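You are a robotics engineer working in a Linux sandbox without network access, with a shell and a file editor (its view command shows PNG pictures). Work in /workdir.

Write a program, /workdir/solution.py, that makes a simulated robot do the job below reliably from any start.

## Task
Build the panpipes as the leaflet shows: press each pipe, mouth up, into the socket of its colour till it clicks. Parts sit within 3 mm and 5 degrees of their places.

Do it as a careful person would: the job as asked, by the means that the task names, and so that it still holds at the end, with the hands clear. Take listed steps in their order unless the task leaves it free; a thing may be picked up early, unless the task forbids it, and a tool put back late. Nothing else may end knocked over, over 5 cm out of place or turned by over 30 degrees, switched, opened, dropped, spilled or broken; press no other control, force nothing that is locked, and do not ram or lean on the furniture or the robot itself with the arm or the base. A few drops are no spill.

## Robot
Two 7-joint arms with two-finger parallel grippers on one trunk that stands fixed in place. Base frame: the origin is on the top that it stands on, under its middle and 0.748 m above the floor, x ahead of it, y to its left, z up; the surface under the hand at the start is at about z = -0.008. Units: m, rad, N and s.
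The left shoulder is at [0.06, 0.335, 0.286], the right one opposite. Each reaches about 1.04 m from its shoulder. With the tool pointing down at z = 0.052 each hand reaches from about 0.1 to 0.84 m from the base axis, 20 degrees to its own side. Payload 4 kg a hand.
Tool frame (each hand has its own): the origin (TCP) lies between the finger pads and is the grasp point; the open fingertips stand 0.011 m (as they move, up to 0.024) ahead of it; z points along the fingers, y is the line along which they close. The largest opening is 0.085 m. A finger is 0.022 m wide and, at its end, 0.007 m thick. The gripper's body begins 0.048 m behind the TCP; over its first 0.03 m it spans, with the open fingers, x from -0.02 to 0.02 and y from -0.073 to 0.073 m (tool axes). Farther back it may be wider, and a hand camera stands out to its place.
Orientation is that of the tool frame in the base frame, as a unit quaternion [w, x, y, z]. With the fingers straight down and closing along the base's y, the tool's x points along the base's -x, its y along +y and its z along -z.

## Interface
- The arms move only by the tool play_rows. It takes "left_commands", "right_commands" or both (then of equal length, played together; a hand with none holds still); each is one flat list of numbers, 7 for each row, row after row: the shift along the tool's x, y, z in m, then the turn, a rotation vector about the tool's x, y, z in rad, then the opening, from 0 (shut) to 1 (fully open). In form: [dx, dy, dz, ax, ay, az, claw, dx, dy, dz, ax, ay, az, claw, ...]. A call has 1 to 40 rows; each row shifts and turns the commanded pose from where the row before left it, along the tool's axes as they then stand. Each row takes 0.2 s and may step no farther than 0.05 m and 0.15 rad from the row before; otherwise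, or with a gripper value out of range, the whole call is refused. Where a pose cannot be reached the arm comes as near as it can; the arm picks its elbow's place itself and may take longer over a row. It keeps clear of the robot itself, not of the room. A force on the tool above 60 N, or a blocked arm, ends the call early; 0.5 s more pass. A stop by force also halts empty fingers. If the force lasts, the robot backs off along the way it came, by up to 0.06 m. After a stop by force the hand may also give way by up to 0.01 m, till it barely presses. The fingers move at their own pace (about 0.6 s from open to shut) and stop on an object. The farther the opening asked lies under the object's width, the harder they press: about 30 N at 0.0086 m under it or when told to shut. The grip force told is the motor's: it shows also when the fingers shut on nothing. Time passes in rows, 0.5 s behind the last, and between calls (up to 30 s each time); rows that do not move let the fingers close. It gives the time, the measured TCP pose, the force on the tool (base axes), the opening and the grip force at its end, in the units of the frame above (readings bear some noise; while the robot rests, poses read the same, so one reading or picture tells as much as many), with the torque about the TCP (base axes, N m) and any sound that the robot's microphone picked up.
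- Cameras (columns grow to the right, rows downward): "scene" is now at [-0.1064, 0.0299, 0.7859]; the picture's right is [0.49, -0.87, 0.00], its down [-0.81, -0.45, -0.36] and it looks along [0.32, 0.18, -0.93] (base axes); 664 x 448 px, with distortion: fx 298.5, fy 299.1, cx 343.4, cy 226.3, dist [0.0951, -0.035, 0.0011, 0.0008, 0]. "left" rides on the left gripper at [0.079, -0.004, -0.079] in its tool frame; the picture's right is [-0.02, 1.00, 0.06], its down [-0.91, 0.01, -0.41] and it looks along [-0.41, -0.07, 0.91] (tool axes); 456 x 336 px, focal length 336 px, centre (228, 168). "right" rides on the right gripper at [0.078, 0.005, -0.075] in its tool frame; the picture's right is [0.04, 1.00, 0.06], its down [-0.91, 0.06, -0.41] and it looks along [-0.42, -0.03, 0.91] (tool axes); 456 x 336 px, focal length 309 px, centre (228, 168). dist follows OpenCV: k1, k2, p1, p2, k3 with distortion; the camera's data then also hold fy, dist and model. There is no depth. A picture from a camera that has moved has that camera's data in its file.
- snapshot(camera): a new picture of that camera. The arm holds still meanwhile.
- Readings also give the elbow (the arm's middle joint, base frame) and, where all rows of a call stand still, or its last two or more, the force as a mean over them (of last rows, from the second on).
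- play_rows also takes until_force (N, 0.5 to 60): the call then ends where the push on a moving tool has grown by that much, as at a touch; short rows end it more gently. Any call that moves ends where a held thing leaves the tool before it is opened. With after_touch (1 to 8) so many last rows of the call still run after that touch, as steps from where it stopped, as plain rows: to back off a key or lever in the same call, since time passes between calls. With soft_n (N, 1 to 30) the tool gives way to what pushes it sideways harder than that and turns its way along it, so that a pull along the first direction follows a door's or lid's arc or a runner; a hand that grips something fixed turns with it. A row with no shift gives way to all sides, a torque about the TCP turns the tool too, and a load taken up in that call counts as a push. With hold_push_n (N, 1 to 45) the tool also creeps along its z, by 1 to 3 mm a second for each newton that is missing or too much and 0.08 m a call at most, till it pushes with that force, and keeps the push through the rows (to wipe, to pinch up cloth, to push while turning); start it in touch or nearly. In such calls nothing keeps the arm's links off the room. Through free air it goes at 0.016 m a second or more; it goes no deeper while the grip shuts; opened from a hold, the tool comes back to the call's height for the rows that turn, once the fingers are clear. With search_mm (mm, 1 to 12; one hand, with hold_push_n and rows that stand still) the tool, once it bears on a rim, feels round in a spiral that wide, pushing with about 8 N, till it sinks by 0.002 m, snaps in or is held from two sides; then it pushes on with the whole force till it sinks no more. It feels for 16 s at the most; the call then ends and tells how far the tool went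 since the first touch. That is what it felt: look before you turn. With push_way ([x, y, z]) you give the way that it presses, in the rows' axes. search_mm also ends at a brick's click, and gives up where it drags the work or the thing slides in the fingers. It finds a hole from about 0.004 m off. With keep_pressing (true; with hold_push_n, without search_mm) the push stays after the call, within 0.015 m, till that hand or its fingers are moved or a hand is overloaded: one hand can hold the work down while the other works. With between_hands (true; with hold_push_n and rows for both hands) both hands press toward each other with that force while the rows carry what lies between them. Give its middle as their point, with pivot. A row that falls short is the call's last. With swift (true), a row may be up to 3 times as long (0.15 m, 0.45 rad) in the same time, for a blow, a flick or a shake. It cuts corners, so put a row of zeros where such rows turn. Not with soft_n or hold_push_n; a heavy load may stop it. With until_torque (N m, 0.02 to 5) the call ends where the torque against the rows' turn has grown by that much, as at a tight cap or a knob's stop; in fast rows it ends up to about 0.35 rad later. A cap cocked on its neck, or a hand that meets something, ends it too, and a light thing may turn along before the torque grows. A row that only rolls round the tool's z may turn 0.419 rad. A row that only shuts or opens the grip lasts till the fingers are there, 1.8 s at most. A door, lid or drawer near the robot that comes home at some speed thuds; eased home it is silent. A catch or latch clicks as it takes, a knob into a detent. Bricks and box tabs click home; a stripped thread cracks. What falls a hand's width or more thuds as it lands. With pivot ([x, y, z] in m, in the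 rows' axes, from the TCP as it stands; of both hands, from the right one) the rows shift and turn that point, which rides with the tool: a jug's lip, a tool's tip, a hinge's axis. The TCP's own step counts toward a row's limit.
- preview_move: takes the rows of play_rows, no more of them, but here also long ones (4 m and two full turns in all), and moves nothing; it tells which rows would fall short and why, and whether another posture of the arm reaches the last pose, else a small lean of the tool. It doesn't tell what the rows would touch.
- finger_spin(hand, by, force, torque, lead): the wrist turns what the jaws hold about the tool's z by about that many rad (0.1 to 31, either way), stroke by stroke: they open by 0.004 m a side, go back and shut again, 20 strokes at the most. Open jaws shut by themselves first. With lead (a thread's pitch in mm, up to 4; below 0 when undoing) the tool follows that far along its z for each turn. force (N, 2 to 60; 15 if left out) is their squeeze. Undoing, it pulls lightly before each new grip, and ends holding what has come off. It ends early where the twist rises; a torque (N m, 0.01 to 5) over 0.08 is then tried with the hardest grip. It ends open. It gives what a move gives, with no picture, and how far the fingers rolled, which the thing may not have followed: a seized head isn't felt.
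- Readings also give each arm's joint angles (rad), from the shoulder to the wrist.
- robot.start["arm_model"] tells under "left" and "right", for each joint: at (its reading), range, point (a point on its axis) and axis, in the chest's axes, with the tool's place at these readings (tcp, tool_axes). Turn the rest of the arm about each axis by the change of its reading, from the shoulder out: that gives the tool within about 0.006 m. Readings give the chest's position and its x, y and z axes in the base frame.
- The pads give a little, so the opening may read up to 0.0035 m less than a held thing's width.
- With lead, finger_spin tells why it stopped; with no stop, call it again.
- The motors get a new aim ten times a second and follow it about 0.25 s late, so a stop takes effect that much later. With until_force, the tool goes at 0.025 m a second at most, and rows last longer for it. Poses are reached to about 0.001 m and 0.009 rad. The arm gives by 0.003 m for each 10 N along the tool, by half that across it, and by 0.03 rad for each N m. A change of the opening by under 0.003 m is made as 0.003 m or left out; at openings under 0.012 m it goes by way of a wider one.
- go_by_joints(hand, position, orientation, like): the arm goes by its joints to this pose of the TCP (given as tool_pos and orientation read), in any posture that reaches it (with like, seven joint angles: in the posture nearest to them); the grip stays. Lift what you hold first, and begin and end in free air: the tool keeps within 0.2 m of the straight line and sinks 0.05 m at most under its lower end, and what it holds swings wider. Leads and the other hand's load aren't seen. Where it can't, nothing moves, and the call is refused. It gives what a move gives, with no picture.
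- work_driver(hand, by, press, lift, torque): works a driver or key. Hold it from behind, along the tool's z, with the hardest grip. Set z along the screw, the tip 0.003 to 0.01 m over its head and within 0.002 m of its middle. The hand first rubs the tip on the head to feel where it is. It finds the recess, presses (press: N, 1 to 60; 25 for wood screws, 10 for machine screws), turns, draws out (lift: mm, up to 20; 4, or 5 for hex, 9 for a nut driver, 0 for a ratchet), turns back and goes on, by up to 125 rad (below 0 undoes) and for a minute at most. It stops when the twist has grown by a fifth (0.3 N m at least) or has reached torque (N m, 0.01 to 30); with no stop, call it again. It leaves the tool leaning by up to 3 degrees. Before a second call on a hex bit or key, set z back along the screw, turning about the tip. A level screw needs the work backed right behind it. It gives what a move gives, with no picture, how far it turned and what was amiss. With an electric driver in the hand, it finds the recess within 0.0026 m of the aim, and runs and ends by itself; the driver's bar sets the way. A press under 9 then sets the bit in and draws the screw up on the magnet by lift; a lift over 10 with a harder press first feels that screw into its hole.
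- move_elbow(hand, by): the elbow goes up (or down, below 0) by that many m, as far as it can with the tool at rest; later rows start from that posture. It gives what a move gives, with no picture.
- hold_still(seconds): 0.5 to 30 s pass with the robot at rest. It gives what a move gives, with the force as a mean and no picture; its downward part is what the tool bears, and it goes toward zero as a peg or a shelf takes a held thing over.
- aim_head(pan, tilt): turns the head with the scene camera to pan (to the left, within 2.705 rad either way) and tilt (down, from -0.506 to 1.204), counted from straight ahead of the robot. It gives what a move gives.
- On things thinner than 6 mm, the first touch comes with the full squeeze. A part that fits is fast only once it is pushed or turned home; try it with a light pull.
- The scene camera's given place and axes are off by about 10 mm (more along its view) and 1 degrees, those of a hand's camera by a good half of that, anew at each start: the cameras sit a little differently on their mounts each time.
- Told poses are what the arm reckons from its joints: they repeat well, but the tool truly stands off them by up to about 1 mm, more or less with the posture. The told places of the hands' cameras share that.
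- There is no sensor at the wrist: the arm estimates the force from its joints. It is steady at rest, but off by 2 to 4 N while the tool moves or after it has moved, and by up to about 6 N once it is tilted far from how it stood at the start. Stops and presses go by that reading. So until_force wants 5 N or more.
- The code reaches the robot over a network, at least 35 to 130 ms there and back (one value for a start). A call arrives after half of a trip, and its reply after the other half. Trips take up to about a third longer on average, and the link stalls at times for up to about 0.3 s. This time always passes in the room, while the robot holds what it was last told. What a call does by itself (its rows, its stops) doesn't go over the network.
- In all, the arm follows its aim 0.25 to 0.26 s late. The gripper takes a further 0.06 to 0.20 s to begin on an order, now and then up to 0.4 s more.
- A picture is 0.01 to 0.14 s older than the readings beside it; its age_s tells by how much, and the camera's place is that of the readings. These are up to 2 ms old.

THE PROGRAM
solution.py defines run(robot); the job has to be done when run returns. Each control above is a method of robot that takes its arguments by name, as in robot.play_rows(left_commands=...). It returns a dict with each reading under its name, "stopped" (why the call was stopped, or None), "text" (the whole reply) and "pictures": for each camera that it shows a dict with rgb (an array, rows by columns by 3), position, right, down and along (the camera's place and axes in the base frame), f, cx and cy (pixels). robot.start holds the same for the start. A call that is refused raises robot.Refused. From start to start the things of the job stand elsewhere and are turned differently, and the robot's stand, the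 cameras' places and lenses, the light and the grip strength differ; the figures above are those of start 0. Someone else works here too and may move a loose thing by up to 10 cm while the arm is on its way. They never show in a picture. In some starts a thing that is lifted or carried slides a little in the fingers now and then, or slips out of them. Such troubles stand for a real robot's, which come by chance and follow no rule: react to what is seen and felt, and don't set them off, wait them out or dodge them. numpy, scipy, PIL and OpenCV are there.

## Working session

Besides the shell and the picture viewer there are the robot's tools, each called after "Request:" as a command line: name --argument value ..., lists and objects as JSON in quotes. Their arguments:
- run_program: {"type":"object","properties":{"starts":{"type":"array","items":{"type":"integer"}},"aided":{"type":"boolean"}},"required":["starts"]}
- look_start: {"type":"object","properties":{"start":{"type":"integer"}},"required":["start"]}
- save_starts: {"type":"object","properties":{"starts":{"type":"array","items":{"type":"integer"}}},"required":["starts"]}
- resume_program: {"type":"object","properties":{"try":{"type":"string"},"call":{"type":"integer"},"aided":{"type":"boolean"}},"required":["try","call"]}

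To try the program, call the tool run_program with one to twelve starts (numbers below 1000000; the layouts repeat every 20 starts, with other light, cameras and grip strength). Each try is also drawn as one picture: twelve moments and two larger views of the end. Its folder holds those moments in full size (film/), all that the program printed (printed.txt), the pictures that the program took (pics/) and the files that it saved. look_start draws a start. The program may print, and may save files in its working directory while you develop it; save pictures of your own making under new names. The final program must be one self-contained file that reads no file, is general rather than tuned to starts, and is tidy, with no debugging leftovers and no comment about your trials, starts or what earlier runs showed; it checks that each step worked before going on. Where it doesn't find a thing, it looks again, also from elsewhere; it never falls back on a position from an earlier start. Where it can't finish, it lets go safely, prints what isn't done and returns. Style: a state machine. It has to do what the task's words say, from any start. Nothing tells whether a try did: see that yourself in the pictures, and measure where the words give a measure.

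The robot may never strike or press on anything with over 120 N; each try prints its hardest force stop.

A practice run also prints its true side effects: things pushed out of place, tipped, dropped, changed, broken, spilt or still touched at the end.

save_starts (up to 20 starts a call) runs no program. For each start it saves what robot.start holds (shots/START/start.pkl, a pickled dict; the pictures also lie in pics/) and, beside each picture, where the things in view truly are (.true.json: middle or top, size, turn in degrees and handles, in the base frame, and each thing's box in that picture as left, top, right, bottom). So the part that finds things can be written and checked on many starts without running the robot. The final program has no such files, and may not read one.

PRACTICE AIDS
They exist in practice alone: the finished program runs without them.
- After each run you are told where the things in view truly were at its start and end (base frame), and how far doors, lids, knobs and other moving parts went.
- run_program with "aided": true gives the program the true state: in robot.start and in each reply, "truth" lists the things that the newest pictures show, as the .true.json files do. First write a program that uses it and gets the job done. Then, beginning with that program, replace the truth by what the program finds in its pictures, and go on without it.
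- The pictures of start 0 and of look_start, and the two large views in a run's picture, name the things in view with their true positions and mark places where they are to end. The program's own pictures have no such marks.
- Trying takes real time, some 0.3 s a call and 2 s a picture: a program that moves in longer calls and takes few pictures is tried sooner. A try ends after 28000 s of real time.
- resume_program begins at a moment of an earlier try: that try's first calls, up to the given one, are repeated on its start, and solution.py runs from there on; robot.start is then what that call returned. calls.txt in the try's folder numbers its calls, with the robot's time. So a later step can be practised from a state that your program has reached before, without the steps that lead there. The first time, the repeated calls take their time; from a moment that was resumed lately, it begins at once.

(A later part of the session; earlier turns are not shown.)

```bash
cd /workdir && cat src/40_plan.py
```

```text
# ---------------------------------------------------------------- room for the hand

FINGERTIP = 0.023               # from the TCP to the tips of nearly shut fingers
SPARE_OPENING = 0.014           # the open fingers' play around a pipe
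MOST_LEAN = 0.95


def hand_boxes(opening):
    """The hand as boxes in tool axes (low corner, high corner), mirrored in y."""
    gap = opening * 500
    return 0.001 * np.array([
        [[-11, gap, -14], [11, gap + 9, 23]],           # pad
        [[-19, gap, -48], [19, gap + 20, -14]],         # knuckle
        [[-9, gap, -40], [9, gap + 36, -16]],           # links
        [[-9, 30, -84], [9, 70, -40]],
        [[-22, 0, -70], [22, 36, -48]],                 # body
        [[-30, 0, -100], [30, 26, -70]],
        [[-20, 0, -100], [20, 42, -70]],
        [[-37, 0, -360], [37, 19, -100]],               # wrist
        [[-30, 0, -360], [30, 30, -100]],
        [[-19, 0, -360], [19, 37, -100]],
        [[-57, 0, -122], [-28, 16, -80]],               # plug
        [[30, 0, -128], [100, 20, -92]],                # camera and its bracket
        [[60, 0, -115], [108, 22, -66]],
        [[30, 0, -166], [80, 48, -138]]])


def hand_corners(pose, opening):
    """The corners of each of the hand's boxes."""
    boxes = hand_boxes(opening)
    local = np.stack([np.column_stack([boxes[:, i, 0], sign * boxes[:, 1, 1], boxes[:, k, 2]])
                      for i, sign, k in itertools.product((0, 1), (-1, 1), (0, 1))], axis=1)
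    return pose[0] + local @ pose[1].T


def column(foot, top, radius):
    """A rod as a chain of balls (x, y, z, radius)."""
    inset = radius * 0.5 * unit(top - foot)
    centres = np.linspace(foot + inset, top - inset, int(1.3 * np.linalg.norm(top - foot) / radius) + 2)
    return np.column_stack([centres, np.full(len(centres), radius)])


def open_fingers(position, axes):
    return np.vstack([column(position + axes @ [0, 1.15 * y, -0.06], position + axes @ [0, y, 0.008], 0.011)
                      for y in (-0.047, 0.047)])


def post(top, radius):
    return column(top * [1, 1, 0], top, radius)


def block(top, along, half_length, half_width):
    """An upright block as a bundle of posts."""
    across = np.cross(UP, along)
    steps = [np.linspace(0.006 - half, half - 0.006, int(half / 0.006) + 1) for half in (half_length, half_width)]
    return np.vstack([post(top + a * along + b * across - UP * 0.003, 0.007) for a, b in itertools.product(*steps)])


def gaps_to(points, balls):
    return (cdist(points, balls[:, :3]) - balls[:, 3]).min(1)


def clearance(pose, opening, balls):
    """The gap between the hand and the balls, counted up to 0.03 m."""
    boxes = hand_boxes(opening)
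    local = (balls[:, :3] - pose[0]) @ pose[1]
    local[:, 1] = abs(local[:, 1])
    near = np.all(local < boxes[:, 1].max(0) + 0.03 + balls[:, 3:], axis=1) & (local[:, 0] > -0.15)
    gaps = np.maximum(0, np.maximum(boxes[:, 0] - local[near, None], local[near, None] - boxes[:, 1]))
    return (np.linalg.norm(gaps, axis=2).min(1) - balls[near, 3]).min(initial=0.03)


def pinch(point, side, lean, reach):
    """The pose in which the fingertips reach this far past the point."""
    axes = tool_axes(side, lean)
    return point - axes[:, 2] * (FINGERTIP - reach), axes


def grasp_pose(mouth, side, lean):
    """The pads take an upright pipe's upper end; leaning, they reach less far, to spare its neighbour."""
    return pinch(mouth - UP * 0.018, side, lean, np.interp(abs(lean), [0, 0.3], [0.012, 0.007]))


def shortfall(value, wanted):
    return max(0.0, 1 - value / wanted) ** 2


def cheapest(offers, count):
    return sorted((offer for offer in offers if offer[0] < np.inf), key=lambda offer: offer[0])[:count]


# ---------------------------------------------------------------- the work

COLOURS = ("purple", "blue", "teal", "green", "yellow", "orange", "red")    # the leaflet's order
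LONG_TO_SHORT = 1.8             # the longest pipe against the shortest
SOCKET_DEPTH = 0.122            # against the longest pipe
SOCKET_PLAY = 0.0009
UPRIGHT = np.cos(0.07)
LEAFLET_DEPTH, LEAFLET_HEIGHT = 0.45, 0.62      # against its width
SAG = 0.02                      # how far a carried pipe may slide down unnoticed

Way = namedtuple("Way", "cost arm take put")


class Pipe:
    def __init__(self, colour, mouth, socket, length, depth):
        self.colour, self.mouth, self.socket = colour, mouth, socket
        self.length, self.depth, self.radius = length, depth, socket.radius - SOCKET_PLAY
        self.slot = mouth.at                                    # the mouth's place in the rack
        self.home = socket.at + UP * (length - depth)           # and in the shoe
        self.axis = UP
        self.seated = False
        self.setbacks = 0
        self.tried = []                                         # the poses in which a hand has failed to pick it up

    @property
    def ends(self):
        return np.array([self.mouth.at, self.mouth.at - self.axis * self.length])

    def upright(self, mouth):
        return np.array([mouth, mouth - UP * self.length])

    def place(self, ends):
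        self.mouth, self.axis = Mark(ends[0], self.mouth.radius, []), unit(ends[0] - ends[1])


def find_sockets(marks):
    """The most marks that nearly touch each other in a straight, falling row; the highest first."""
    marks = sorted(marks, key=lambda mark: -mark.at[2])
    rows = []
    for high, low in itertools.combinations(marks, 2):
        span = low.at - high.at
        offsets = np.array([mark.at for mark in marks]) - high.at
        shares = offsets[:, :2] @ span[:2] / (span[:2] @ span[:2])
        on_line = np.all(abs(offsets - np.outer(np.clip(shares, 0, 1), span)) < [0.003, 0.003, 0.012], axis=1)
        steps = np.diff(shares[on_line]) * np.linalg.norm(span[:2])
        if np.all((steps > 0) & (steps < 0.03)):
            rows.append(list(itertools.compress(marks, on_line)))
    return max(rows, key=len, default=[])


def pair_up(marks):
    """The pipes with their sockets: the longer a pipe, the lower its socket, so that the mouths end level."""
    sockets = find_sockets(marks)
    mouths = [mark for mark in marks if mark not in sockets]
    if len(sockets) != len(COLOURS) or len(mouths) < len(COLOURS):
        return []
    sums = np.add.outer([socket.at[2] for socket in sockets], [mouth.at[2] for mouth in mouths])
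    misses = min((abs(sums - total) for total in sums.ravel()), key=lambda miss: miss.min(1).max())
    if misses.min(1).max() > 0.003:
        return []
    drops = np.array([sockets[0].at[2] - socket.at[2] for socket in sockets])
    lengths = drops + drops[-1] / (LONG_TO_SHORT - 1)
    return [Pipe(colour, mouths[which], socket, length, SOCKET_DEPTH * lengths[-1])
            for colour, which, socket, length in zip(COLOURS, misses.argmin(1), sockets, lengths)]


def find_leaflet(views, origin, front):
    """The leaflet as balls. Its lower edge is the longest straight step from the top to bright paper."""
    edges = []
    for ahead in map(level, heading(front) + np.arange(-0.5, 0.5, 0.015)):
        lines = origin + np.mgrid[0.06:0.36:0.003, -0.45:0.45:0.01].transpose(1, 2, 0) @ [ahead, np.cross(UP, ahead)]
        steps, seen = 0.0, 0.5
        for view in views:
            pixels = view.project(lines)
            light, inside = np.log((abs(view.sample(pixels)) + 1) / view.grey.mean()), view.inside(pixels[2:-2])
            steps += inside * (light[4:] > 0) * np.clip((light[4:] - light[:-4]) / 0.6, 0, 1)
            seen += inside
        sums = np.cumsum(steps / seen - 0.4, axis=1)
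        gains = sums - np.minimum.accumulate(sums, axis=1)
        line, last = np.unravel_index(gains.argmax(), gains.shape)
        edges.append((gains.max(), lines[line + 2, [sums[line, :last + 1].argmin(), last]], ahead))
    gain, ends, ahead = max(edges, key=lambda edge: edge[0])
    slope = np.linalg.norm(ends[0] - ends[1]) * (LEAFLET_DEPTH * ahead + LEAFLET_HEIGHT * UP)
    return [column(foot, foot + slope, 0.012) for foot in np.linspace(*ends, 30) + 0.007 * ahead if gain > 5]


class Bench:
    """The racks, the shoe, the leaflet and the pipes as they stand, and the ways for a hand among them."""

    def __init__(self, pipes, arms, views):
        self.pipes, self.arms = pipes, arms
        high, low = pipes[0].socket.at, pipes[-1].socket.at
        self.row = level(heading(high - low))
        self.front = np.cross(UP, self.row) * np.sign(-self.row[1])
        foot = np.mean([pipe.slot[2] - pipe.length for pipe in pipes])
        self.top, self.rack_top = foot - 0.068 * pipes[-1].length, foot + 0.036
        self.shoe = np.append((high + low)[:2] / 2, self.top)
        self.fixtures = np.vstack(
            [block(np.append(pipe.slot[:2], self.rack_top), self.front, 0.026, 0.018) for pipe in pipes]
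            + [block(pipe.socket.at, self.row, 0.013, 0.014) for pipe in pipes]
            + [block(pipe.socket.at - UP * 0.016, self.row, 0.020, 0.022) for pipe in pipes]
            + [post(np.array([-0.01, 0, 0.2]), 0.055), post(np.array([-0.03, 0, 0.8]), 0.04)]      # the trunk
            + [post(arm.shoulder + UP * 0.03, 0.055) for arm in arms]
            + find_leaflet(views, self.shoe, self.front))
        spots = self.shoe + np.mgrid[0.09:0.125:0.005, -0.04:0.05:0.02].reshape(2, -1).T @ [self.front, self.row]
        room = np.minimum(gaps_to(spots + UP * 0.05, self.fixtures), 0.09) - 0.05 * cdist(spots, [self.shoe])[:, 0]
        self.clearing = spots[room.argmax()]        # where fallen pipes are put right
        self.compass = np.array([level(angle) for angle in np.arange(0, 2 * np.pi, 0.26)]).T
        self.extent = (np.array([np.zeros(3), self.clearing] + [pipe.slot for pipe in pipes]) @ self.compass).max(0)

    def obstacles(self, pipe):
        return np.vstack([self.fixtures] + [column(*other.ends, other.radius)
                                            for other in self.pipes if other is not pipe])

    def changes(self, pipe):
        """Where pipes are known to have gone or come since the survey."""
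        rods = [(pipe.upright(pipe.slot), pipe.radius)]
        for other in self.pipes:
            if other is not pipe and np.linalg.norm(other.mouth.at - other.slot) > 0.01:
                rods += [(other.upright(other.slot), other.radius), (other.ends, other.radius)]
        return np.vstack([column(*ends, radius) for ends, radius in rods])

    def overhang(self, corners):
        """How far the hand stands out of the work, at heights where other things may be."""
        return np.max(corners[corners[..., 2] < 0.3] @ self.compass - self.extent, initial=0.0)

    def cost(self, arm, pose, opening, balls, room):
        """How awkward a pose is: near a joint's end, near things, or out where unknown things may stand."""
        slack, corners = arm.slack(*pose), hand_corners(pose, opening)
        if slack < 0.06 or arm.slack(*arm.ascent(pose, CLEAR_Z)[-1]) < 0 or corners[1:, :, 2].min() < self.top + 0.005:
            return np.inf
        gap = clearance(pose, opening, balls)
        if gap < 0.25 * room:
            return np.inf
        return (3 * shortfall(gap, room) + 2 * shortfall(slack, 0.2) + 0.1 * arm.twist(*pose) ** 2
                + 40 * max(0.0, self.overhang(corners) - 0.06) + 3 * max(0.0, -HANDS[arm.hand] * pose[0][1] - 0.12))

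    def ways_home(self, pipe):
        """Ways to take an upright pipe and to press it home with the same hold."""
        balls, width, ways = self.obstacles(pipe), 2 * pipe.radius, []
        for arm, lean in itertools.product(self.arms, np.radians(np.arange(-37.5, 38, 7.5))):
            takes = [grasp_pose(pipe.mouth.at, side, lean) for side in np.radians(np.arange(0, 360, 10))]
            puts = [grasp_pose(pipe.home, heading(self.row) + side, lean) for side in (0, np.pi)]
            takes = cheapest([(self.cost(arm, pose, width + SPARE_OPENING, balls, 0.015), pose) for pose in takes], 1)
            puts = cheapest([(self.cost(arm, pose, width, balls, 0.004), pose) for pose in puts], 2)
            ways += [Way(cost + more + 2 * abs(lean), arm, take, put)
                     for (cost, take), (more, put) in itertools.product(takes, puts)]
        return cheapest(ways, 12)

    def ways_to_push(self, pipe):
        """Poses with the shut fingers' tips over the mouth of a pipe that stands in its socket."""
        balls = self.obstacles(pipe)
        poses = [pinch(pipe.home + UP * 0.008 - self.row * 0.001, heading(self.row) + side, 0.0, 0.0)
                 for side in np.arange(4) * np.pi / 2]
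        return cheapest([(self.cost(arm, pose, 0.0, balls, 0.004) + 0.2 * (i % 2 == 0), arm, pose)
                         for arm in self.arms for i, pose in enumerate(poses)], 4)

    def routes(self, arm, pipe, hold, start, end):
        """Clear paths for a held pipe, the lowest first. They come up to the shoe from its front."""
        balls, width = self.obstacles(pipe), 2 * pipe.radius
        lane = moved(end, self.front * max(0.0, (self.shoe - end[0]) @ self.front + 0.065))
        widest = max(0.11, *(self.overhang(hand_corners(pose, width)) for pose in (start, end)))

        def raised(pose, floor):
            return moved(pose, UP * max(0.0, floor - (pose[0] + hold @ pose[1].T)[:, 2].min()))

        def is_clear(pose):
            rod = column(*(pose[0] + hold @ pose[1].T), pipe.radius)[:, :3] - UP * SAG
            return (gaps_to(rod, balls).min() > pipe.radius + 0.004 and rod[:, 2].min() > self.top + pipe.radius
                    and clearance(pose, width, balls) > 0.008 and self.overhang(hand_corners(pose, width)) <= widest)

        for floor in np.arange(self.rack_top + SAG + 0.012, 0.33, 0.03):
            first, last = raised(start, floor), raised(lane, floor)
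            if all(map(is_clear, arm.sweep(first, last, 30) + arm.sweep(last, raised(end, floor), 2)[:1])):
                yield [first] + arm.sweep(first, last) + [raised(end, floor), end]

    # ---- fallen pipes

    def settled(self, pipe, ends):
        """The ends made level, if the pipe lies on the bare top and not partly on a base plate."""
        flat = np.column_stack([ends[:, :2], [self.top + pipe.radius] * 2])
        gap = gaps_to(np.linspace(*flat, 20), self.fixtures).min()
        return flat if gap > 0.024 and abs(ends - flat).max() < 0.007 else ends

    def open_side(self, pipe):
        """The level direction across a lying pipe in which there is more room."""
        balls = self.obstacles(pipe)

        def room(way):
            points = np.linspace(*pipe.ends, 5) + 0.03 * way
            return np.minimum(gaps_to(points, balls), 0.05).mean() - 0.2 * cdist(points, [self.clearing]).mean()

        return max((level(heading(pipe.axis) + side) for side in (np.pi / 2, -np.pi / 2)), key=room)

    def ways_to_roll(self, pipe, away):
        """Poses with the shut fingers' tips on top of a lying pipe, the hand leaning to the open side."""
        balls, offers = self.obstacles(pipe), []
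        spots = np.linspace(*stretched(pipe.ends, pipe.length - 0.03), 5)
        for arm, spot, facing, lean in itertools.product(self.arms, spots, (1, -1), (0, 0.15, 0.3, 0.45)):
            pose = pinch(spot, heading(facing * away), facing * lean, -pipe.radius)
            cost = self.cost(arm, pose, 0.0, balls, 0.008) + 2 * lean + 10 * np.linalg.norm(spot - spots.mean(0))
            offers.append((cost, arm, pose))
        return cheapest(offers, 12)

    def pinches(self, pipe, ends):
        """For each arm, side and lean the best place to pinch a pipe with these ends: cost, arm and pose."""
        balls, opening = np.vstack([self.obstacles(pipe), column(*ends, pipe.radius)]), 2 * pipe.radius + SPARE_OPENING
        axis = unit(ends[0] - ends[1])
        sides = heading(axis) + np.arange(0, 2 * np.pi, np.pi / 4 if abs(axis[2]) > UPRIGHT else np.pi)
        for arm, side, lean in itertools.product(self.arms, sides, np.radians([-50, -40, -20, 0, 20, 40, 50])):
            offers = []
            for spot, shy in itertools.product(np.linspace(*stretched(ends, pipe.length - 0.024), 7), (0, 0.008)):
                pose = pinch(spot, side, lean, 0.01)
                pose = moved(pose, UP * max(0.0, self.top + 0.002 - hand_corners(pose, opening)[0, :, 2].min()))
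                cost = self.cost(arm, moved(pose, UP * shy), opening, balls, 0.006)
                cost += 4 * sum(np.linalg.norm(at - pose[0]) < 0.015 and angle_between(axes, pose[1]) < 0.15
                                for at, axes in pipe.tried)
                offers.append((cost + 500 * shy + 8 * np.linalg.norm(spot - ends.mean(0)) + abs(lean), arm, pose))
            yield from cheapest(offers, 1)

    def landings(self, arm, pipe, hold, places):
        """Poses that set a held pipe down on one of the places, each given as its cost and the pipe's ends there."""
        balls, offers = self.obstacles(pipe), []
        slant = np.arctan2(hold[0, 0] - hold[1, 0], hold[1, 2] - hold[0, 2])
        for cost, ends in places:
            axis = unit(ends[0] - ends[1])
            if axis[2] > UPRIGHT:
                sides, lean = np.radians(np.arange(0, 360, 20)), -slant
            else:
                sides, lean = [heading(axis * slant)], np.copysign(np.pi / 2, slant) - slant
            for axes in [tool_axes(side, lean) for side in sides if abs(lean) < MOST_LEAN]:
                pose = ends[1] - axes @ hold[1], axes
                offers.append((cost + self.cost(arm, pose, 2 * pipe.radius + SPARE_OPENING, balls, 0.015), pose))
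        return cheapest(offers, 3)

    def stands(self, pipe, cost=0.0):
        return [(cost + 4 * abs(shift), pipe.upright(self.clearing + shift * self.row + UP * pipe.length))
                for shift in (-0.05, 0.0, 0.05)]

    def beds(self, pipe):
        """Places to lay a pipe, by how well it can be stood up from them."""
        offers = []
        for shift, skew, about in itertools.product((-0.05, 0.0, 0.05), (-0.3, 0.0, 0.3), (0, np.pi)):
            span = pipe.length * level(heading(self.row) + skew + about)
            bed = self.clearing + shift * self.row + UP * pipe.radius + np.outer([0.5, -0.5], span)
            if gaps_to(bed, self.fixtures).min() > 0.035:
                offers += [(2 + way.cost, bed) for way in self.ways_between(pipe, bed, self.stands(pipe))[:1]]
        return cheapest(offers, 8)

    def ways_between(self, pipe, ends, places):
        return cheapest([Way(cost + more, arm, take, put) for cost, arm, take in self.pinches(pipe, ends)
                         for more, put in self.landings(arm, pipe, (ends - take[0]) @ take[1], places)[:2]], 12)

    def ways_to_clearing(self, pipe):
        """Ways to stand a fallen pipe up in the clearing, or to lay it there so that it can be stood up next.
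        Only of a pipe that lay level is the slant in the fingers known well."""
        return self.ways_between(pipe, pipe.ends, self.stands(pipe, 12.0 if pipe.axis[2] else 0.0) + self.beds(pipe))
```

```bash
cd /workdir && cat src/45_lost.py src/60_run.py src/dbg.py src/x_drop2.py
```

```text
# ---------------------------------------------------------------- a lost pipe

BAND = (0.016, 0.026)           # from the mouth to where the coloured band surely is
BARE = (0.035, 0.045)           # and to bare cane below it


def hue(rgb):
    """Colour without brightness."""
    logs = np.log(np.maximum(rgb, 0) + 6)
    return logs - logs.mean(-1, keepdims=True)


def colourful(rgb):
    """From 0 for the picture's prevailing grey to 1 for a plain colour."""
    return np.clip(np.linalg.norm(hue(rgb) - np.median(hue(rgb), axis=(0, 1)), axis=2) / 0.15 - 0.8, 0, 1)


def passing(origin, rays, ends):
    """How near the rays come to the line between two ends, and how far from their origin."""
    span, offset = ends[1] - ends[0], ends[0] - origin
    reach, slant = rays @ offset, rays @ span
    share = np.clip((reach * slant - offset @ span) / (span @ span - slant ** 2 + 1e-9), 0, 1)
    ranges = reach + share * slant
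    squares = offset @ offset + 2 * share * (offset @ span) + share ** 2 * (span @ span) - ranges ** 2
    return np.sqrt(np.maximum(squares, 0)), ranges


class Clue:
    """A new view against an old one from the same place. Pixels that have changed and are not grey vote for
    the lost pipe (1; half that on wood, where shadows come and go) and grey ones against it (-1).
    Changes that are known of do not count."""

    def __init__(self, old, new, top, known_changes, obstacles):
        self.view = new
        self.depth = self.depths(obstacles)
        self.rays = new.rays(np.dstack(np.indices(new.grey.shape)[::-1]))
        ground = new.position + self.rays * (new.position[2] - top - 0.03) / np.maximum(-self.rays[..., 2:], 0.1)
        now = cv2.GaussianBlur(new.rgb, (0, 0), 1.0)
        before = cv2.GaussianBlur(old.sample(old.project(ground), old.rgb), (0, 0), 1.0)
        before *= np.median((now + 1) / (abs(before) + 1), axis=(0, 1))
        light = np.linalg.norm(now, axis=2)

        def change(shift):
            then = np.roll(before, shift, (0, 1))
            shadow = np.minimum(1.1, (now * then).sum(2) / ((then * then).sum(2) + 1))
            return np.linalg.norm(now - shadow[..., None] * then, axis=2) / (light + 25)

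        changed = np.clip(np.min([*map(change, itertools.product((-1, 0, 1), repeat=2))], axis=0) / 0.08 - 0.5, 0, 1)
        changed = np.where(self.depths(known_changes) < 1, 0, 1.2 * changed - 0.2)
        self.votes = (colourful(now) * (1 - 0.5 * colourful(before)) * changed
                      - (1 - colourful(now)) * np.clip(light / 30 - 0.4, 0, 1))

    def depths(self, balls):
        """The depth of the nearest ball in each pixel, 1 m where there is none."""
        image = np.ones(self.view.grey.shape, np.float32)
        depths = (balls[:, :3] - self.view.position) @ self.view.axes[:, 2]
        pixels = self.view.project(balls[:, :3])
        for i in np.argsort(-depths)[:np.sum(depths > 0.03)]:
            radius = round(1.1 * self.view.f * balls[i, 3] / depths[i] + 2)
            cv2.circle(image, (round(pixels[i, 0]), round(pixels[i, 1])), radius, depths[i], -1)
        return image

    def vote(self, points):
        local = (points - self.view.position) @ self.view.axes
        pixels = np.moveaxis(self.view.pixels(local), -1, 0)[::-1]
        in_sight = local[..., 2] < ndimage.map_coordinates(self.depth, pixels, order=0)
        return ndimage.map_coordinates(self.votes, pixels, order=1) * in_sight

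    def around(self, ends):
        """The rays that pass near a rod: their origin, ways, votes by area, and how far each runs free."""
        rays, votes, depth = self.rays[::2, ::2], self.votes[::2, ::2], self.depth[::2, ::2]
        gaps, ranges = passing(self.view.position, rays, ends)
        near = gaps < 0.03
        areas = (2 * ranges[near] / self.view.f) ** 2
        return self.view.position, rays[near], votes[near] * areas, depth[near] / (rays[near] @ self.view.axes[:, 2])

    def patch(self, ends, part, radius):
        """Points on the near side of a part of a rod, counted from its first end."""
        axis = unit(ends[1] - ends[0])
        aside = unit(np.cross(axis, self.view.position - ends[0]))
        angles = np.linspace(-0.65, 0.65, 7)[:, None]
        arc = radius * (np.sin(angles) * aside + np.cos(angles) * np.cross(aside, axis))
        return ends[0] + np.linspace(*part, 8)[:, None, None] * axis + arc

    def band(self, ends, radius):
        """How the colour near a rod's first end differs from the bare cane's, and how well that is seen."""
        patches = [self.patch(ends, part, radius) for part in (BAND, BARE)]
        band, bare = (hue(self.view.sample(self.view.project(patch), self.view.rgb).mean(0)) for patch in patches)
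        from_aside = abs(unit(ends[1] - ends[0]) @ unit(ends[0] - self.view.position)) < 0.85
        return np.median(band - bare, axis=0), from_aside * max(0, min(self.vote(patch).mean() for patch in patches))


def fit_rod(clues, guess, length, radius):
    """The rod near the guess whose outline takes in the most votes: these, counted in whole views, and its ends."""
    bundles = [clue.around(guess) for clue in clues]

    def loss(x):
        core, total = stretched(x.reshape(2, 3), length - 1.4 * radius), 0.0
        for origin, rays, votes, free in bundles:
            gaps, ranges = passing(origin, rays, core)
            total += votes @ (np.clip((radius - gaps) / 0.005 + 0.7, 0, 1) * (ranges < free))
        return 1e4 * (np.linalg.norm(x[:3] - x[3:]) - length) ** 2 - total / (2 * radius * length)

    simplex = guess.ravel() + 0.008 * np.eye(7, 6)
    fit = minimize(loss, guess.ravel(), method="Nelder-Mead", options={"initial_simplex": simplex, "fatol": 0.005})
    return -fit.fun, stretched(fit.x.reshape(2, 3), length)


def guess_rods(clues, top, length):
    """Rough rods through the places over the top that have the most votes."""
    cell, corner = 0.006, np.array([-0.1, -0.5, top + 0.008])
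    grid = corner + cell * np.moveaxis(np.indices((120, 175, 32)), 0, -1)
    tally = sum(clue.vote(grid) for clue in clues)
    axes = np.array([level(2.4 * i) * np.sqrt(1 - z * z) + UP * z for i, z in enumerate(np.linspace(0, 1, 600))])
    shares = np.add.outer(np.linspace(-1, 0, 15), np.linspace(0, 1, 12))
    rods = (length * axes[:, None, None] * shares[..., None]).reshape(-1, 12, 3)
    for _ in range(5):
        tried = grid.reshape(-1, 3)[tally.argmax()] + rods
        scores = ndimage.map_coordinates(tally, (tried - corner).T / cell, order=1, mode="nearest").sum(0)
        best = tried[np.argmax(np.where(tried[..., 2].min(1) > top - cell, scores, -np.inf))]
        tally[cdist(grid.reshape(-1, 3), best).min(1).reshape(tally.shape) < 0.02] = 0
        yield best[[0, -1]]


def find_pipe(clues, top, length, radius, least):
    """The mouth and the tip of the banded rod that at least so many whole views agree on, or None."""

    def is_whole(ends):
        thirds = [(i * length / 3, (i + 1) * length / 3) for i in range(3)]
        votes = np.array([[clue.vote(clue.patch(ends, third, radius)).mean() for third in thirds] for clue in clues])
        return np.all(votes.sum(0) > 0.5 + 0.25 * abs(votes).sum(0))

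    def banded(ends):
        differences, weights = zip(*(clue.band(ends, radius) for clue in clues))
        upright = unit(ends[0] - ends[1])[2] ** 3
        return np.linalg.norm(np.dot(weights, differences)) / (sum(weights) + 1) + 0.1 * upright

    finds = [(least, None)]
    for guess in guess_rods(clues, top, length):
        votes, ends = fit_rod(clues, guess, length, radius)
        ends = max(ends, ends[::-1], key=banded)
        finds.append((votes * is_whole(ends) * min(1.0, banded(ends) / 0.2), ends))
    return max(finds, key=lambda find: find[0])[1]


def run(robot):
    Job(robot).run()


import pickle, time, traceback
np.set_printoptions(suppress=True,linewidth=200)
class Tap:
    """Debug wrapper that logs every call."""
    def __init__(s, robot):
        s.robot=robot; s.start=robot.start; s.Refused=robot.Refused; s.log=[('start',{},robot.start)]; s.n=0; s.truth={}
        s.out=open('dbg.txt','w'); s.note(robot.start)
    def p(s,*a): print(*a,file=s.out,flush=True)
    def note(s,r):
        for t in r.get('truth',[]) or []: s.truth[t['name']]=t
    def __getattr__(s,name):
        f=getattr(s.robot,name)
        def g(**k):
            s.n+=1
            try: r=f(**k)
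            except s.Refused as e:
                s.p(' #',s.n,name,'REFUSED',e); s.log.append(('refused',k,{})); raise
            s.log.append((name,k,r)); s.note(r)
            h=k.get('hand') or ('left' if 'left_commands' in k else 'right')
            opt={a:b for a,b in k.items() if 'commands' not in a and a not in('hand','position','orientation','like')}
            if name=='preview_move':
                if 'fall short' in r['text']: s.p(' #',s.n,'preview',r['text'][:200])
            elif name=='snapshot': s.p(' #',s.n,'snap',k['camera'])
            else:
                extra=[l[:150] for l in r['text'].split('\n') if not l.startswith(('left_','right_','time_s','chest','head pan','left joints allow','right joints allow'))]
                s.p(' #',s.n,'%.1f'%r['time_s'],name[:4],h[0],r[h+'_tool_pos'],'F',r[h+'_force'],'T',r[h+'_ft_torque'],'w',r[h+'_grip_width'],r[h+'_grasp_force'],'el %.3f'%r[h+'_elbow'][1],'q',np.round(r[h+'_joint angles'],2).tolist(),opt or '',extra or '')
            return r
        return g
    def save(s): pickle.dump(s.log[:1500],open('log.pkl','wb'))

def spy(job,tap,name):
    f=getattr(job,name)
    def g(*a,**k):
        tap.p('==',name,job.pipe.colour if job.pipe else '')
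        r=f(*a,**k)
        if tap.truth and job.pipe and name in TRUTH_AFTER:
            tap.snapshot(camera=job.arm.hand); t=tap.truth[job.pipe.colour+' banded pipe']; p,R=job.arm.pose
            tap.p('TRUTH',name,job.pipe.colour,t['centre'],'tilt',t['tilt'],t['foot_top_z'],'in hand',((t['centre']-p)@R*1e3).round(1),
                  '' if job.hold is None else 'believed %s'%(job.hold.mean(0)*1e3).round(1),'mid',job.pipe.ends.mean(0).round(3),'ax',job.pipe.axis.round(2),'yaw',t['yaw'])
        return r
    g.__name__=name
    setattr(job,name,g)
TRUTH_AFTER=('carry','search','pick_up','roll','put_down')
def harness(job,tap): pass
def run(robot):
    tap=Tap(robot)
    try:
        job=Job(tap); harness(job,tap)
        for n in [n for n in 'survey choose approach grasp carry insert press thumb recover search pick_up roll put_down inspect finish'.split() if hasattr(job,n)]: spy(job,tap,n)
        job.run()
    finally:
        tap.save()
        E=np.array([[r['left_elbow'][1],r['right_elbow'][1]] for _,_,r in tap.log if 'left_elbow' in r]); print('elbows',E[:,0].max(),E[:,1].min(),'calls',tap.n)

def harness(job,tap):
    """Drops some pipes on purpose."""
    rng=np.random.default_rng(int(abs(tap.start['left_tool_pos'][0])*1e4)+int(tap.start['pictures']['left']['f']*10)); victims=set(rng.choice(COLOURS,3,replace=False)); convey=job.convey
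    def c(route):
        if job.pipe.colour not in victims: return convey(route)
        victims.remove(job.pipe.colour); arm=job.arm
        rows=arm.rows(route,step=0.014,turn_step=0.12); k=int(rng.uniform(0.2,1.0)*len(rows)); rows=rows[:k+2]
        for r in rows[k:]: r[6]=(2*job.pipe.radius+0.006)/FULL_OPENING
        arm.play(rows); raise Trouble('test drop')
    job.convey=c
```

```bash
cd /workdir && cat src/50_job.py
```

```text
# ---------------------------------------------------------------- the job

HARDEST_PUSH = 50.0
ARM_GIVE = np.array([0.00015, 0.00015, 0.0004])     # m for each N along the tool's axes
MOST_SETBACKS = 12                                  # for one pipe
LOOK_Z = 0.26                                       # the lowest that the hand looks from
ROLL = 0.01                                         # how far one stroke of the fingertips rolls a pipe

# Rounds of looking, mirrored for the right hand: the place looked at (x, y), the camera's side and the lean.
SURVEYS = (((0.35, 0.30, -1.57, 0), (0.21, 0.30, -1.57, 0), (0.17, 0.15, -1.57, 0), (0.33, 0.14, -1.57, 0),
            (0.23, -0.02, -1.57, 0), (0.33, 0.22, -1.57, -0.4), (0.22, 0.20, -1.3, -0.4)),
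           ((0.40, 0.33, -1.2, 0), (0.26, 0.33, -1.2, 0), (0.13, 0.19, -1.2, 0), (0.26, 0.19, -1.2, 0),
            (0.40, 0.18, -1.2, 0), (0.28, 0.04, -1.2, 0), (0.15, 0.04, -1.2, 0)),
           ((0.36, 0.30, -0.3, 0), (0.20, 0.28, -0.3, 0.2), (0.10, 0.20, -0.3, 0.2), (0.24, 0.16, -0.3, 0),
            (0.36, 0.14, -0.3, 0), (0.26, 0.0, -0.3, 0), (0.14, 0.0, -0.3, 0)))
# Looks at the shoe from all round, which also tell how the camera sits: the wrist's twist and the lean.
ROUND_THE_SHOE = ((0, -0.2), (-1.1, -0.6), (-2.2, 0), (-1, 0.1), (0.9, 0), (1.3, -0.35), (2.3, -0.1))


class Job:
    """The state machine: each state does one step, checks it and returns the next state."""

    def __init__(self, robot):
        self.robot = robot
        self.arms = [Arm(robot, hand) for hand in HANDS]
        self.chart = Chart()
        self.stations = []          # the arm, pose and view of each look at the untouched work
        self.bench = self.arm = self.pipe = self.way = None
        self.hold = None            # the held pipe's mouth and tip in tool axes

    def run(self):
        state = self.survey
        while state:
            try:
                state = state()
            except (Trouble, self.robot.Refused) as trouble:
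                print(f"{state.__name__}{f' ({self.pipe.colour})' if self.pipe else ''}: {trouble}")
                state = None if state == self.finish else self.recover if self.pipe else self.finish

    # ---- helpers

    def use(self, arm, opening):
        """Only one arm is over the work at a time."""
        for other in self.arms:
            if other is not arm:
                other.park()
        if opening > arm.opening + 0.005:
            arm.rise(LOOK_Z)
        self.arm, arm.opening = arm, opening

    def snapshot(self):
        hand = self.arm.hand
        return View(hand, self.robot.snapshot(camera=hand)["pictures"][hand])

    def look(self, target, side, lean, distance):
        """A view of the target, or None if the arm does not get there."""
        position, axes = self.arm.sight(target, side, lean, distance)
        pose = np.append(position[:2], max(position[2], LOOK_Z)), axes
        return self.snapshot() if self.arm.slack(*pose) > 0.05 and self.arm.travel(pose, LOOK_Z) else None

    def note(self, view):
        if view:
            self.stations.append((self.arm, self.arm.aim, view))
            self.chart.add(view)

    def locate(self, mouth, views):
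        return self.chart.locate(mouth, [ring for view in views for ring in view.rings_near(mouth.at)])

    def finds_mouth(self, views):
        """Places a standing pipe by its mouth: its outline tells its height only roughly, and in a rack it may lean."""
        pipe = self.pipe
        rings = [ring for view in views for ring in view.rings_near(pipe.mouth.at)]
        spots = pipe.mouth.at + 0.003 * np.mgrid[-8:9, -8:9, -6:4].reshape(3, -1).T
        spots = spots[gaps_to(spots, self.bench.obstacles(pipe)) > 0.004]
        mouth = self.chart.seek(spots, pipe.mouth.radius, rings)
        if mouth:
            in_rack = np.all(abs(mouth.at - pipe.slot) < [0.028, 0.028, 0.005])
            pivot = np.append(pipe.slot[:2], self.bench.rack_top - 0.018)
            pipe.mouth, pipe.axis = mouth, unit(mouth.at - pivot) if in_rack else UP
        return bool(mouth)

    def finds_pipe(self, clues, views, least):
        """Places the pipe where the pictures have changed, else where it was left standing or in its rack."""
        pipe = self.pipe
        ends = find_pipe(clues, self.bench.top, pipe.length, pipe.radius, least)
        for guess in [pipe.ends, pipe.upright(pipe.slot)] if ends is None else [self.bench.settled(pipe, ends)]:
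            pipe.place(guess)
            if pipe.axis[2] > 0.99 and self.finds_mouth(views):
                return True
        return ends is not None

    def held_ends(self):
        position, axes = self.arm.pose
        return position + self.hold @ axes.T

    def holds_pipe(self):
        return self.arm.opening == 0 and abs(self.arm.read("grip_width") - 2 * self.pipe.radius) < 0.004

    def route(self, hold, start, end, lead=()):
        """The lowest path for the held pipe to just over the end that the arm can follow, or None."""
        routes = self.bench.routes(self.arm, self.pipe, hold, start, moved(end, UP * (SAG + 0.012)))
        return next((route for route in routes if self.arm.reaches([*lead, *route])), None)

    def hovers(self, way, pose, rise=0.0):
        """Takes the open hand to a pose over the pipe; tells whether the whole way works from there."""
        self.use(way.arm, 2 * self.pipe.radius + SPARE_OPENING)
        hold = (self.pipe.ends - way.take[0]) @ way.take[1]
        return self.arm.travel(pose) and self.route(hold, way.take, moved(way.put, UP * rise), [way.take])

    def sinks_to(self, pose):
        """Feels its way down where unseen things may stand; tells whether the hand got there."""
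        if self.arm.feel(pose[0] - self.arm.pose[0], 8, step=0.005):
            return False
        self.arm.follow([pose])
        return True

    def seize(self):
        self.arm.grip(0)
        if not self.holds_pipe():
            raise Trouble("the fingers missed the pipe")
        position, axes = self.arm.pose
        self.hold = (self.pipe.ends - position) @ axes * [1, 0, 1]
        self.pipe.tried.clear()

    def convey(self, route):
        self.arm.follow(route, step=0.014, turn_step=0.12)
        if not self.holds_pipe():
            raise Trouble("the pipe slipped out of the fingers")

    def set_tip(self, target):
        """Brings the held pipe's tip to the target, going by the measured pose."""
        for _ in range(8):
            miss = target - self.held_ends()[1]
            if np.linalg.norm(miss[:2]) < 0.0005 and abs(miss[2]) < 0.002:
                break
            self.arm.shift(0.8 * miss)

    def push(self, lowest):
        """Pushes straight down, ever harder, till the pipe clicks or the TCP sinks too far; then eases off."""
        arm = self.arm
        start, touch, rest = arm.aim, arm.pose[0], arm.read("force")
        give = start[1] @ (ARM_GIVE * (UP @ start[1]))
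        for more in [10.0] + [5.0] * 24:
            if arm.clicked or arm.read("force")[2] > HARDEST_PUSH or arm.pose[0][2] < lowest:
                break
            aside = ((arm.read("force") - rest) * ARM_GIVE[0] + 0.4 * (touch - arm.pose[0])) * [1, 1, 0]
            if not arm.play(arm.rows([moved(arm.aim, aside - give * more)], step=0.003)):
                return
        arm.play(arm.rows([moved(start, arm.pose[0] - touch)], step=0.005))

    def let_go(self):
        if self.hold is not None:
            self.pipe.place(self.held_ends())
        self.hold = None
        self.arm.grip(2 * self.pipe.radius + SPARE_OPENING)
        self.arm.rise(self.arm.aim[0][2] + 0.05, step=0.012)

    # ---- states of the plain job

    def survey(self):
        for arm in self.arms:
            arm.park()
        for looks in SURVEYS:
            for arm in self.arms:
                self.use(arm, FULL_OPENING)
                out = HANDS[arm.hand]
                for x, y, side, lean in looks:
                    self.note(self.look(np.array([x, out * y, 0.12]), out * side, lean, 0.33))
                for twist, lean in ROUND_THE_SHOE:
                    sockets = (find_sockets(self.chart.marks)
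                               or [mark for mark in self.chart.marks if mark.radius > 0.008 and mark.at[2] < 0.14])
                    if sockets:
                        shoe = np.append(np.median([socket.at[:2] for socket in sockets], axis=0), 0.09)
                        self.note(self.look(shoe, heading(shoe - arm.shoulder) + out * twist, lean, 0.25))
            pipes = pair_up(self.chart.marks)
            if pipes and max(self.chart.doubt.values()) < 0.005:
                self.bench = Bench(pipes, self.arms, [self.chart.correct(view) for _, _, view in self.stations])
                return self.choose
            print("survey: looking again")
        raise Trouble("not all pipes and sockets were found")

    def choose(self):
        waiting = [pipe for pipe in self.bench.pipes if not pipe.seated and pipe.setbacks <= MOST_SETBACKS]
        self.pipe = waiting[0] if waiting else None
        return self.approach if waiting else self.inspect

    def approach(self):
        pipe = self.pipe
        for way in self.bench.ways_home(pipe):
            if self.hovers(way, moved(way.take, UP * 0.05), pipe.depth):
                mouth = self.locate(pipe.mouth, [self.snapshot()])
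                if not mouth and not pipe.setbacks:
                    raise Trouble("the pipe is not seen in its place")
                mouth = mouth or pipe.mouth         # in the hand's shadow, but a search has just found it
                self.way = way._replace(take=moved(way.take, mouth.at - pipe.mouth.at))
                pipe.mouth = mouth
                return self.grasp
        return self.pick_up

    def grasp(self):
        arm = self.arm
        arm.follow([moved(self.way.take, UP * 0.038)], step=0.01)
        if arm.feel(self.way.take[0] - arm.pose[0], 8):
            raise Trouble("the fingers met something on their way down")
        self.seize()
        return self.carry

    def carry(self):
        axes = self.way.put[1]
        route = self.route(self.hold, self.arm.aim, (self.pipe.socket.at - axes @ self.hold[1], axes))
        if not route:
            raise Trouble("there is no way to the socket")
        self.convey(route)
        return self.insert

    def insert(self):
        arm, pipe = self.arm, self.pipe
        arm.clicked = False
        over = pipe.socket.at + UP * 0.008
        if arm.feel(over - self.held_ends()[1], 8, step=0.004):
            raise Trouble("the pipe met the shoe too early")
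        for peck in range(16):
            self.set_tip(over + 0.001 * np.sqrt(peck) * level(2.4 * peck))      # a widening spiral
            start = arm.aim
            arm.feel(-UP * (pipe.depth + 0.012))
            if self.held_ends()[1, 2] < pipe.socket.at[2] - 0.4 * pipe.depth:
                return self.press
            arm.follow([start], step=0.005)
        raise Trouble("the pipe does not find its socket")

    def press(self):
        arm, pipe = self.arm, self.pipe
        self.push(arm.pose[0][2] - (self.held_ends()[0, 2] - pipe.home[2]) - 0.003)
        self.let_go()
        pipe.place(pipe.upright(pipe.home))
        pipe.seated = arm.clicked
        return self.choose if pipe.seated else self.thumb

    def thumb(self):
        """Where the pads slide before the click, the shut fingers push on the mouth."""
        pipe = self.pipe
        for _, arm, pose in self.bench.ways_to_push(pipe):
            self.use(arm, 0.0)
            if arm.travel(moved(pose, UP * 0.02)):
                arm.clicked = False
                if not self.sinks_to(pose) or not arm.feel(pose[0] - UP * 0.018 - arm.pose[0]):
                    raise Trouble("the pipe is not felt in its socket")
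                self.push(arm.pose[0][2] - 0.005)
                arm.shift(UP * 0.03)
                pipe.seated = arm.clicked
                if pipe.seated:
                    pipe.place(pipe.upright(pipe.home))
                    return self.choose
        raise Trouble("the pipe does not click")

    def inspect(self):
        """Looks whether every pipe that has clicked stands where it should."""
        unsure = [pipe for pipe in self.bench.pipes if pipe.seated]
        middle, views = np.mean([pipe.home for pipe in self.bench.pipes], axis=0), []
        for arm in sorted(self.arms, key=lambda arm: arm is not self.arm):
            for twist, lean in ROUND_THE_SHOE:
                if not unsure:
                    return self.finish
                self.use(arm, FULL_OPENING)
                view = self.look(middle, heading(middle - arm.shoulder) + HANDS[arm.hand] * twist, lean, 0.25)
                views += [view] if view else []
                mouths = [self.locate(pipe.mouth, views) for pipe in unsure]
                unsure = [pipe for pipe, mouth in zip(unsure, mouths)
                          if not mouth or np.linalg.norm(mouth.at - pipe.home) > 0.004]
        if not unsure:
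            return self.finish
        self.pipe = unsure[0]
        self.pipe.seated = False
        raise Trouble("the pipe is not seen at home")

    def finish(self):
        done = [pipe.colour for pipe in self.bench.pipes if pipe.seated] if self.bench else []
        left = [colour for colour in COLOURS if colour not in done]
        print("Not pressed home: " + ", ".join(left) if left else "All pipes have clicked home.")
        for arm in self.arms:
            arm.rise(FREE_Z)
        for arm in self.arms:
            arm.park()

    # ---- states after a setback

    def recover(self):
        pipe = self.pipe
        pipe.setbacks += 1
        if pipe.setbacks > MOST_SETBACKS + 3:
            return self.finish
        if self.hold is None or not self.holds_pipe():
            self.let_go()
            return self.search
        landings = self.bench.landings(self.arm, pipe, self.hold, self.bench.stands(pipe))
        self.way = self.way._replace(put=landings[0][1] if landings and pipe.setbacks % 3 else self.way.take)
        return self.put_down

    def search(self):
        """Takes the survey's pictures again, first those that show where the pipe last was."""
        pipe, bench = self.pipe, self.bench
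        if pipe.setbacks > MOST_SETBACKS:
            return self.choose
        last, views, clues = np.append(pipe.ends.mean(0)[:2], bench.top), [], []
        for near in (True, False):
            for arm, pose, old in self.stations:
                if old.inside(old.project(last), 30) == near:
                    self.use(arm, FULL_OPENING)
                    if arm.travel(pose, LOOK_Z):
                        views.append(self.snapshot())
                        pair = self.chart.correct(old), self.chart.correct(views[-1])
                        obstacles = np.vstack([bench.obstacles(pipe), open_fingers(*arm.pose)])
                        clues.append(Clue(*pair, bench.top, bench.changes(pipe), obstacles))
            if clues and self.finds_pipe(clues, views, least=3 if near else 1):
                if np.linalg.norm(pipe.ends[1] - pipe.upright(pipe.home)[1]) < 0.008 and pipe.axis[2] > 0.98:
                    return self.thumb
                return self.approach if pipe.mouth.rings and pipe.axis[2] > UPRIGHT else self.pick_up
        pipe.setbacks += MOST_SETBACKS // 4
        raise Trouble("the pipe is nowhere to be seen")

    def pick_up(self):
        pipe = self.pipe
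        pipe.setbacks += 1
        for way in self.bench.ways_to_clearing(pipe):
            if self.hovers(way, way.arm.ascent(way.take, max(CLEAR_Z, way.take[0][2] + 0.05))[0]):
                arm, self.way = way.arm, way
                pipe.tried.append(way.take)
                if not self.sinks_to(moved(way.take, UP * 0.035)):
                    break
                for _ in range(8):
                    arm.feel(UP * (way.take[0][2] - 0.007 - arm.pose[0][2]))
                    deep = arm.pose[0][2] < way.take[0][2] + 0.0035
                    arm.shift(UP * 0.002)
                    if deep:
                        self.seize()
                        return self.put_down
                    arm.feel(self.bench.open_side(pipe) * 0.005, 8)
                break
        return self.roll

    def roll(self):
        """Rolls a pipe that the fingers do not get round into the open, under their tips."""
        pipe, away = self.pipe, self.bench.open_side(self.pipe)
        self.arm.rise(CLEAR_Z)
        for _, arm, pose in self.bench.ways_to_roll(pipe, away) if abs(pipe.axis[2]) < 0.5 else []:
            self.use(arm, 0.0)
            if arm.travel(arm.ascent(pose, CLEAR_Z)[0]) and arm.reaches([pose, moved(pose, away * 0.05)]):
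                slope = abs(pose[1][2, 0] / pose[1][2, 2])
                depth = np.clip(hand_corners(pose, 0.0)[0, :, 2].min() - self.bench.top, 0.018, 0.03)
                for done in np.arange(3) * ROLL - 0.003 * (pipe.setbacks % 3):
                    if self.sinks_to(moved(pose, away * done + UP * 0.01)) and arm.feel(-UP * depth):
                        arm.shift(-UP * 0.002)
                        arm.play(arm.rows([moved(arm.aim, (2 * away - UP * slope) * ROLL)], step=0.0015))
                        arm.shift(UP * 0.012, step=0.003)
                arm.rise(CLEAR_Z)
                return self.search
        raise Trouble("no hand gets at the pipe")

    def put_down(self):
        """Sets the held pipe down by touch: where it was planned or, with no way there, right below."""
        route = self.route(self.hold, self.arm.aim, self.way.put)
        if route:
            self.convey(route)
        self.arm.feel(UP * (self.bench.top - 0.02 - self.held_ends()[:, 2].min()))
        self.arm.shift(np.zeros(3))
        self.let_go()
        return self.search
```

```bash
cd /workdir && cat t_pics.py; echo ------; cat t_all.py; echo -----; cat ed.py; cat st.sh sum.sh snaps.sh; ls cases | wc -l; nproc
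```

```text
"""Builds a search from a run's pics: RUN first last pipe_index (1-based snapshot numbers)."""
import sys,glob,json,pickle,numpy as np,cv2,lib0 as L
from PIL import Image
np.set_printoptions(suppress=True,precision=3,linewidth=200)
class R_: pass
def setup(d,first,last,which,nsurvey=28):
    fs=sorted((f for f in glob.glob(d+'/pics/*.png') if '/000_' not in f),key=lambda f:int(f.split('/')[-1].split('_')[0]))
    def V(f): j=json.load(open(f[:-3]+'json')); j['rgb']=np.array(Image.open(f))[...,:3]; return L.View(f.split('_')[-1][:-4],j)
    rb=R_(); rb.start=pickle.load(open(d+'/log.pkl','rb'))[0][2]; job=L.Job(rb); old=[V(f) for f in fs[:nsurvey]]
    for v in old: job.chart.add(v)
    b=job.bench=L.Bench(L.pair_up(job.chart.marks),job.arms,[job.chart.correct(v) for v in old]); pipe=job.pipe=b.pipes[which]
    for p in b.pipes[:which]: p.place(p.upright(p.home))
    views=[V(f) for f in fs[first-1:last]]; cl=[]
    for n in views:
        o=min(old,key=lambda o:np.linalg.norm(o.position-n.position)+abs(o.axes-n.axes).max())
        arm=job.arms[n.hand=='right']; pic=rb.start['pictures'][n.hand]; A=n.axes@np.array([pic['right'],pic['down'],pic['along']])@arm.pose[1]
        cl.append(L.Clue(job.chart.correct(o),job.chart.correct(n),b.top,b.changes(pipe),np.vstack([b.obstacles(pipe),L.open_fingers(n.position-A@arm.eye,A)])))
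    return job,views,cl
if __name__=='__main__':
    job,views,cl=setup(sys.argv[1],*map(int,sys.argv[2:6])); pipe=job.pipe; l,r=pipe.length,pipe.radius
    for g in L.guess_rods(cl,job.bench.top,l):
        s,e=L.fit_rod(cl,g,l,r); v=np.array([[c.vote(c.patch(e,(i*l/3,(i+1)*l/3),r)).mean() for i in range(3)] for c in cl]); print('%.1f'%s,e.ravel(),v.sum(0),abs(v).sum(0))
    ims=[np.vstack([k.view.rgb,np.dstack([np.clip(k.votes,0,1)*255]*2+[np.clip(-k.votes,0,1)*120])*np.where(k.depth<1,0.6,1)[...,None]]) for k in cl[:20:4]]
    cv2.imwrite('/tmp/m.png',cv2.resize(np.hstack(ims).astype(np.uint8),None,fx=.7,fy=.7,interpolation=cv2.INTER_AREA)[...,::-1])
------
import pickle,sys,glob,numpy as np,lib0 as L,t_c2,t_lost
def allcases(part):
    for d in sorted(glob.glob('runs/013*'))[part::2]:
        for k,pipe,bench,clues,t,R in t_lost.cases(d): yield d[-7:]+' %d'%k,pipe,bench,clues,t
    for f in sorted(glob.glob('cases/*.pkl')):
        for i,c in list(enumerate(pickle.load(open(f,'rb'))))[part::2]:
            b,pipe=t_c2.bench_of(c); yield f[6:-4]+' %d'%i,pipe,b,t_c2.clues_of(c,b,pipe),c['truth']
if __name__=='__main__':
  for name,pipe,b,cl,t in allcases(int(sys.argv[1])):
    r,l=pipe.radius,pipe.length; o=[]
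    for g in L.guess_rods(cl,b.top,l):
        s,e=L.fit_rod(cl,g,l,r)
        v=np.array([[c.vote(c.patch(e,(i*l/3,(i+1)*l/3),r)).mean() for i in range(3)] for c in cl])
        whole=np.all(v.sum(0)>0.5+0.5*abs(v).sum(0)); bs=[]
        for ee in (e,e[::-1]):
            d,w=zip(*[c.band(ee,r) for c in cl]); bs.append(np.linalg.norm(np.dot(w,d))/(sum(w)+1))
        err=np.linalg.norm(e.mean(0)-t['centre'])*1e3
        if whole or err<8: o.append('%s s%.1f %s b%.2f/%.2f e%.0f'%('T' if err<8 else 'F',s,'W' if whole else '-',max(bs),min(bs),err))
    print(name,pipe.colour,len(cl),'tilt',t['tilt'],' | '.join(o),flush=True)
-----
def sub(path,a,b):
    s=open(path).read(); assert s.count(a)==1,(path,a,s.count(a)); open(path,'w').write(s.replace(a,b))
#!/bin/bash
# log without the calls inside survey/search
./pr.sh $1 | awk '/^==/{s=$2} (s!="survey"&&s!="search"&&s!="inspect")||/^==|TRUTH/' | grep -v "snap [lr]" | sed -E 's/ T \[[^]]*\]//; s/  +/ /g' | cut -c1-190
#!/bin/bash
./st.sh $1 > /tmp/s.txt; grep -n "==\|TRUTH" /tmp/s.txt | grep -v "TRUTH carry" | sed -E 's/ in hand \[[^]]*\]//' | cut -c1-150 | awk '/==/{sub(/==/,"",$1); if($2=="approach")printf "%s%s-%s ",$1,$2,$3; else if ($2!~/grasp|carry|insert|press|choose/) printf "%s%s ",$1,$2;next}{sub(/[0-9]*:TRUTH [a-z_]* [a-z]*/,""); print}'; echo
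awk '/^== /{s=$0;k++} /snap [lr]/{n++; if(k!=o){printf "%d %s\n",n,s; o=k}}' $1/dbg.txt
5
2
```

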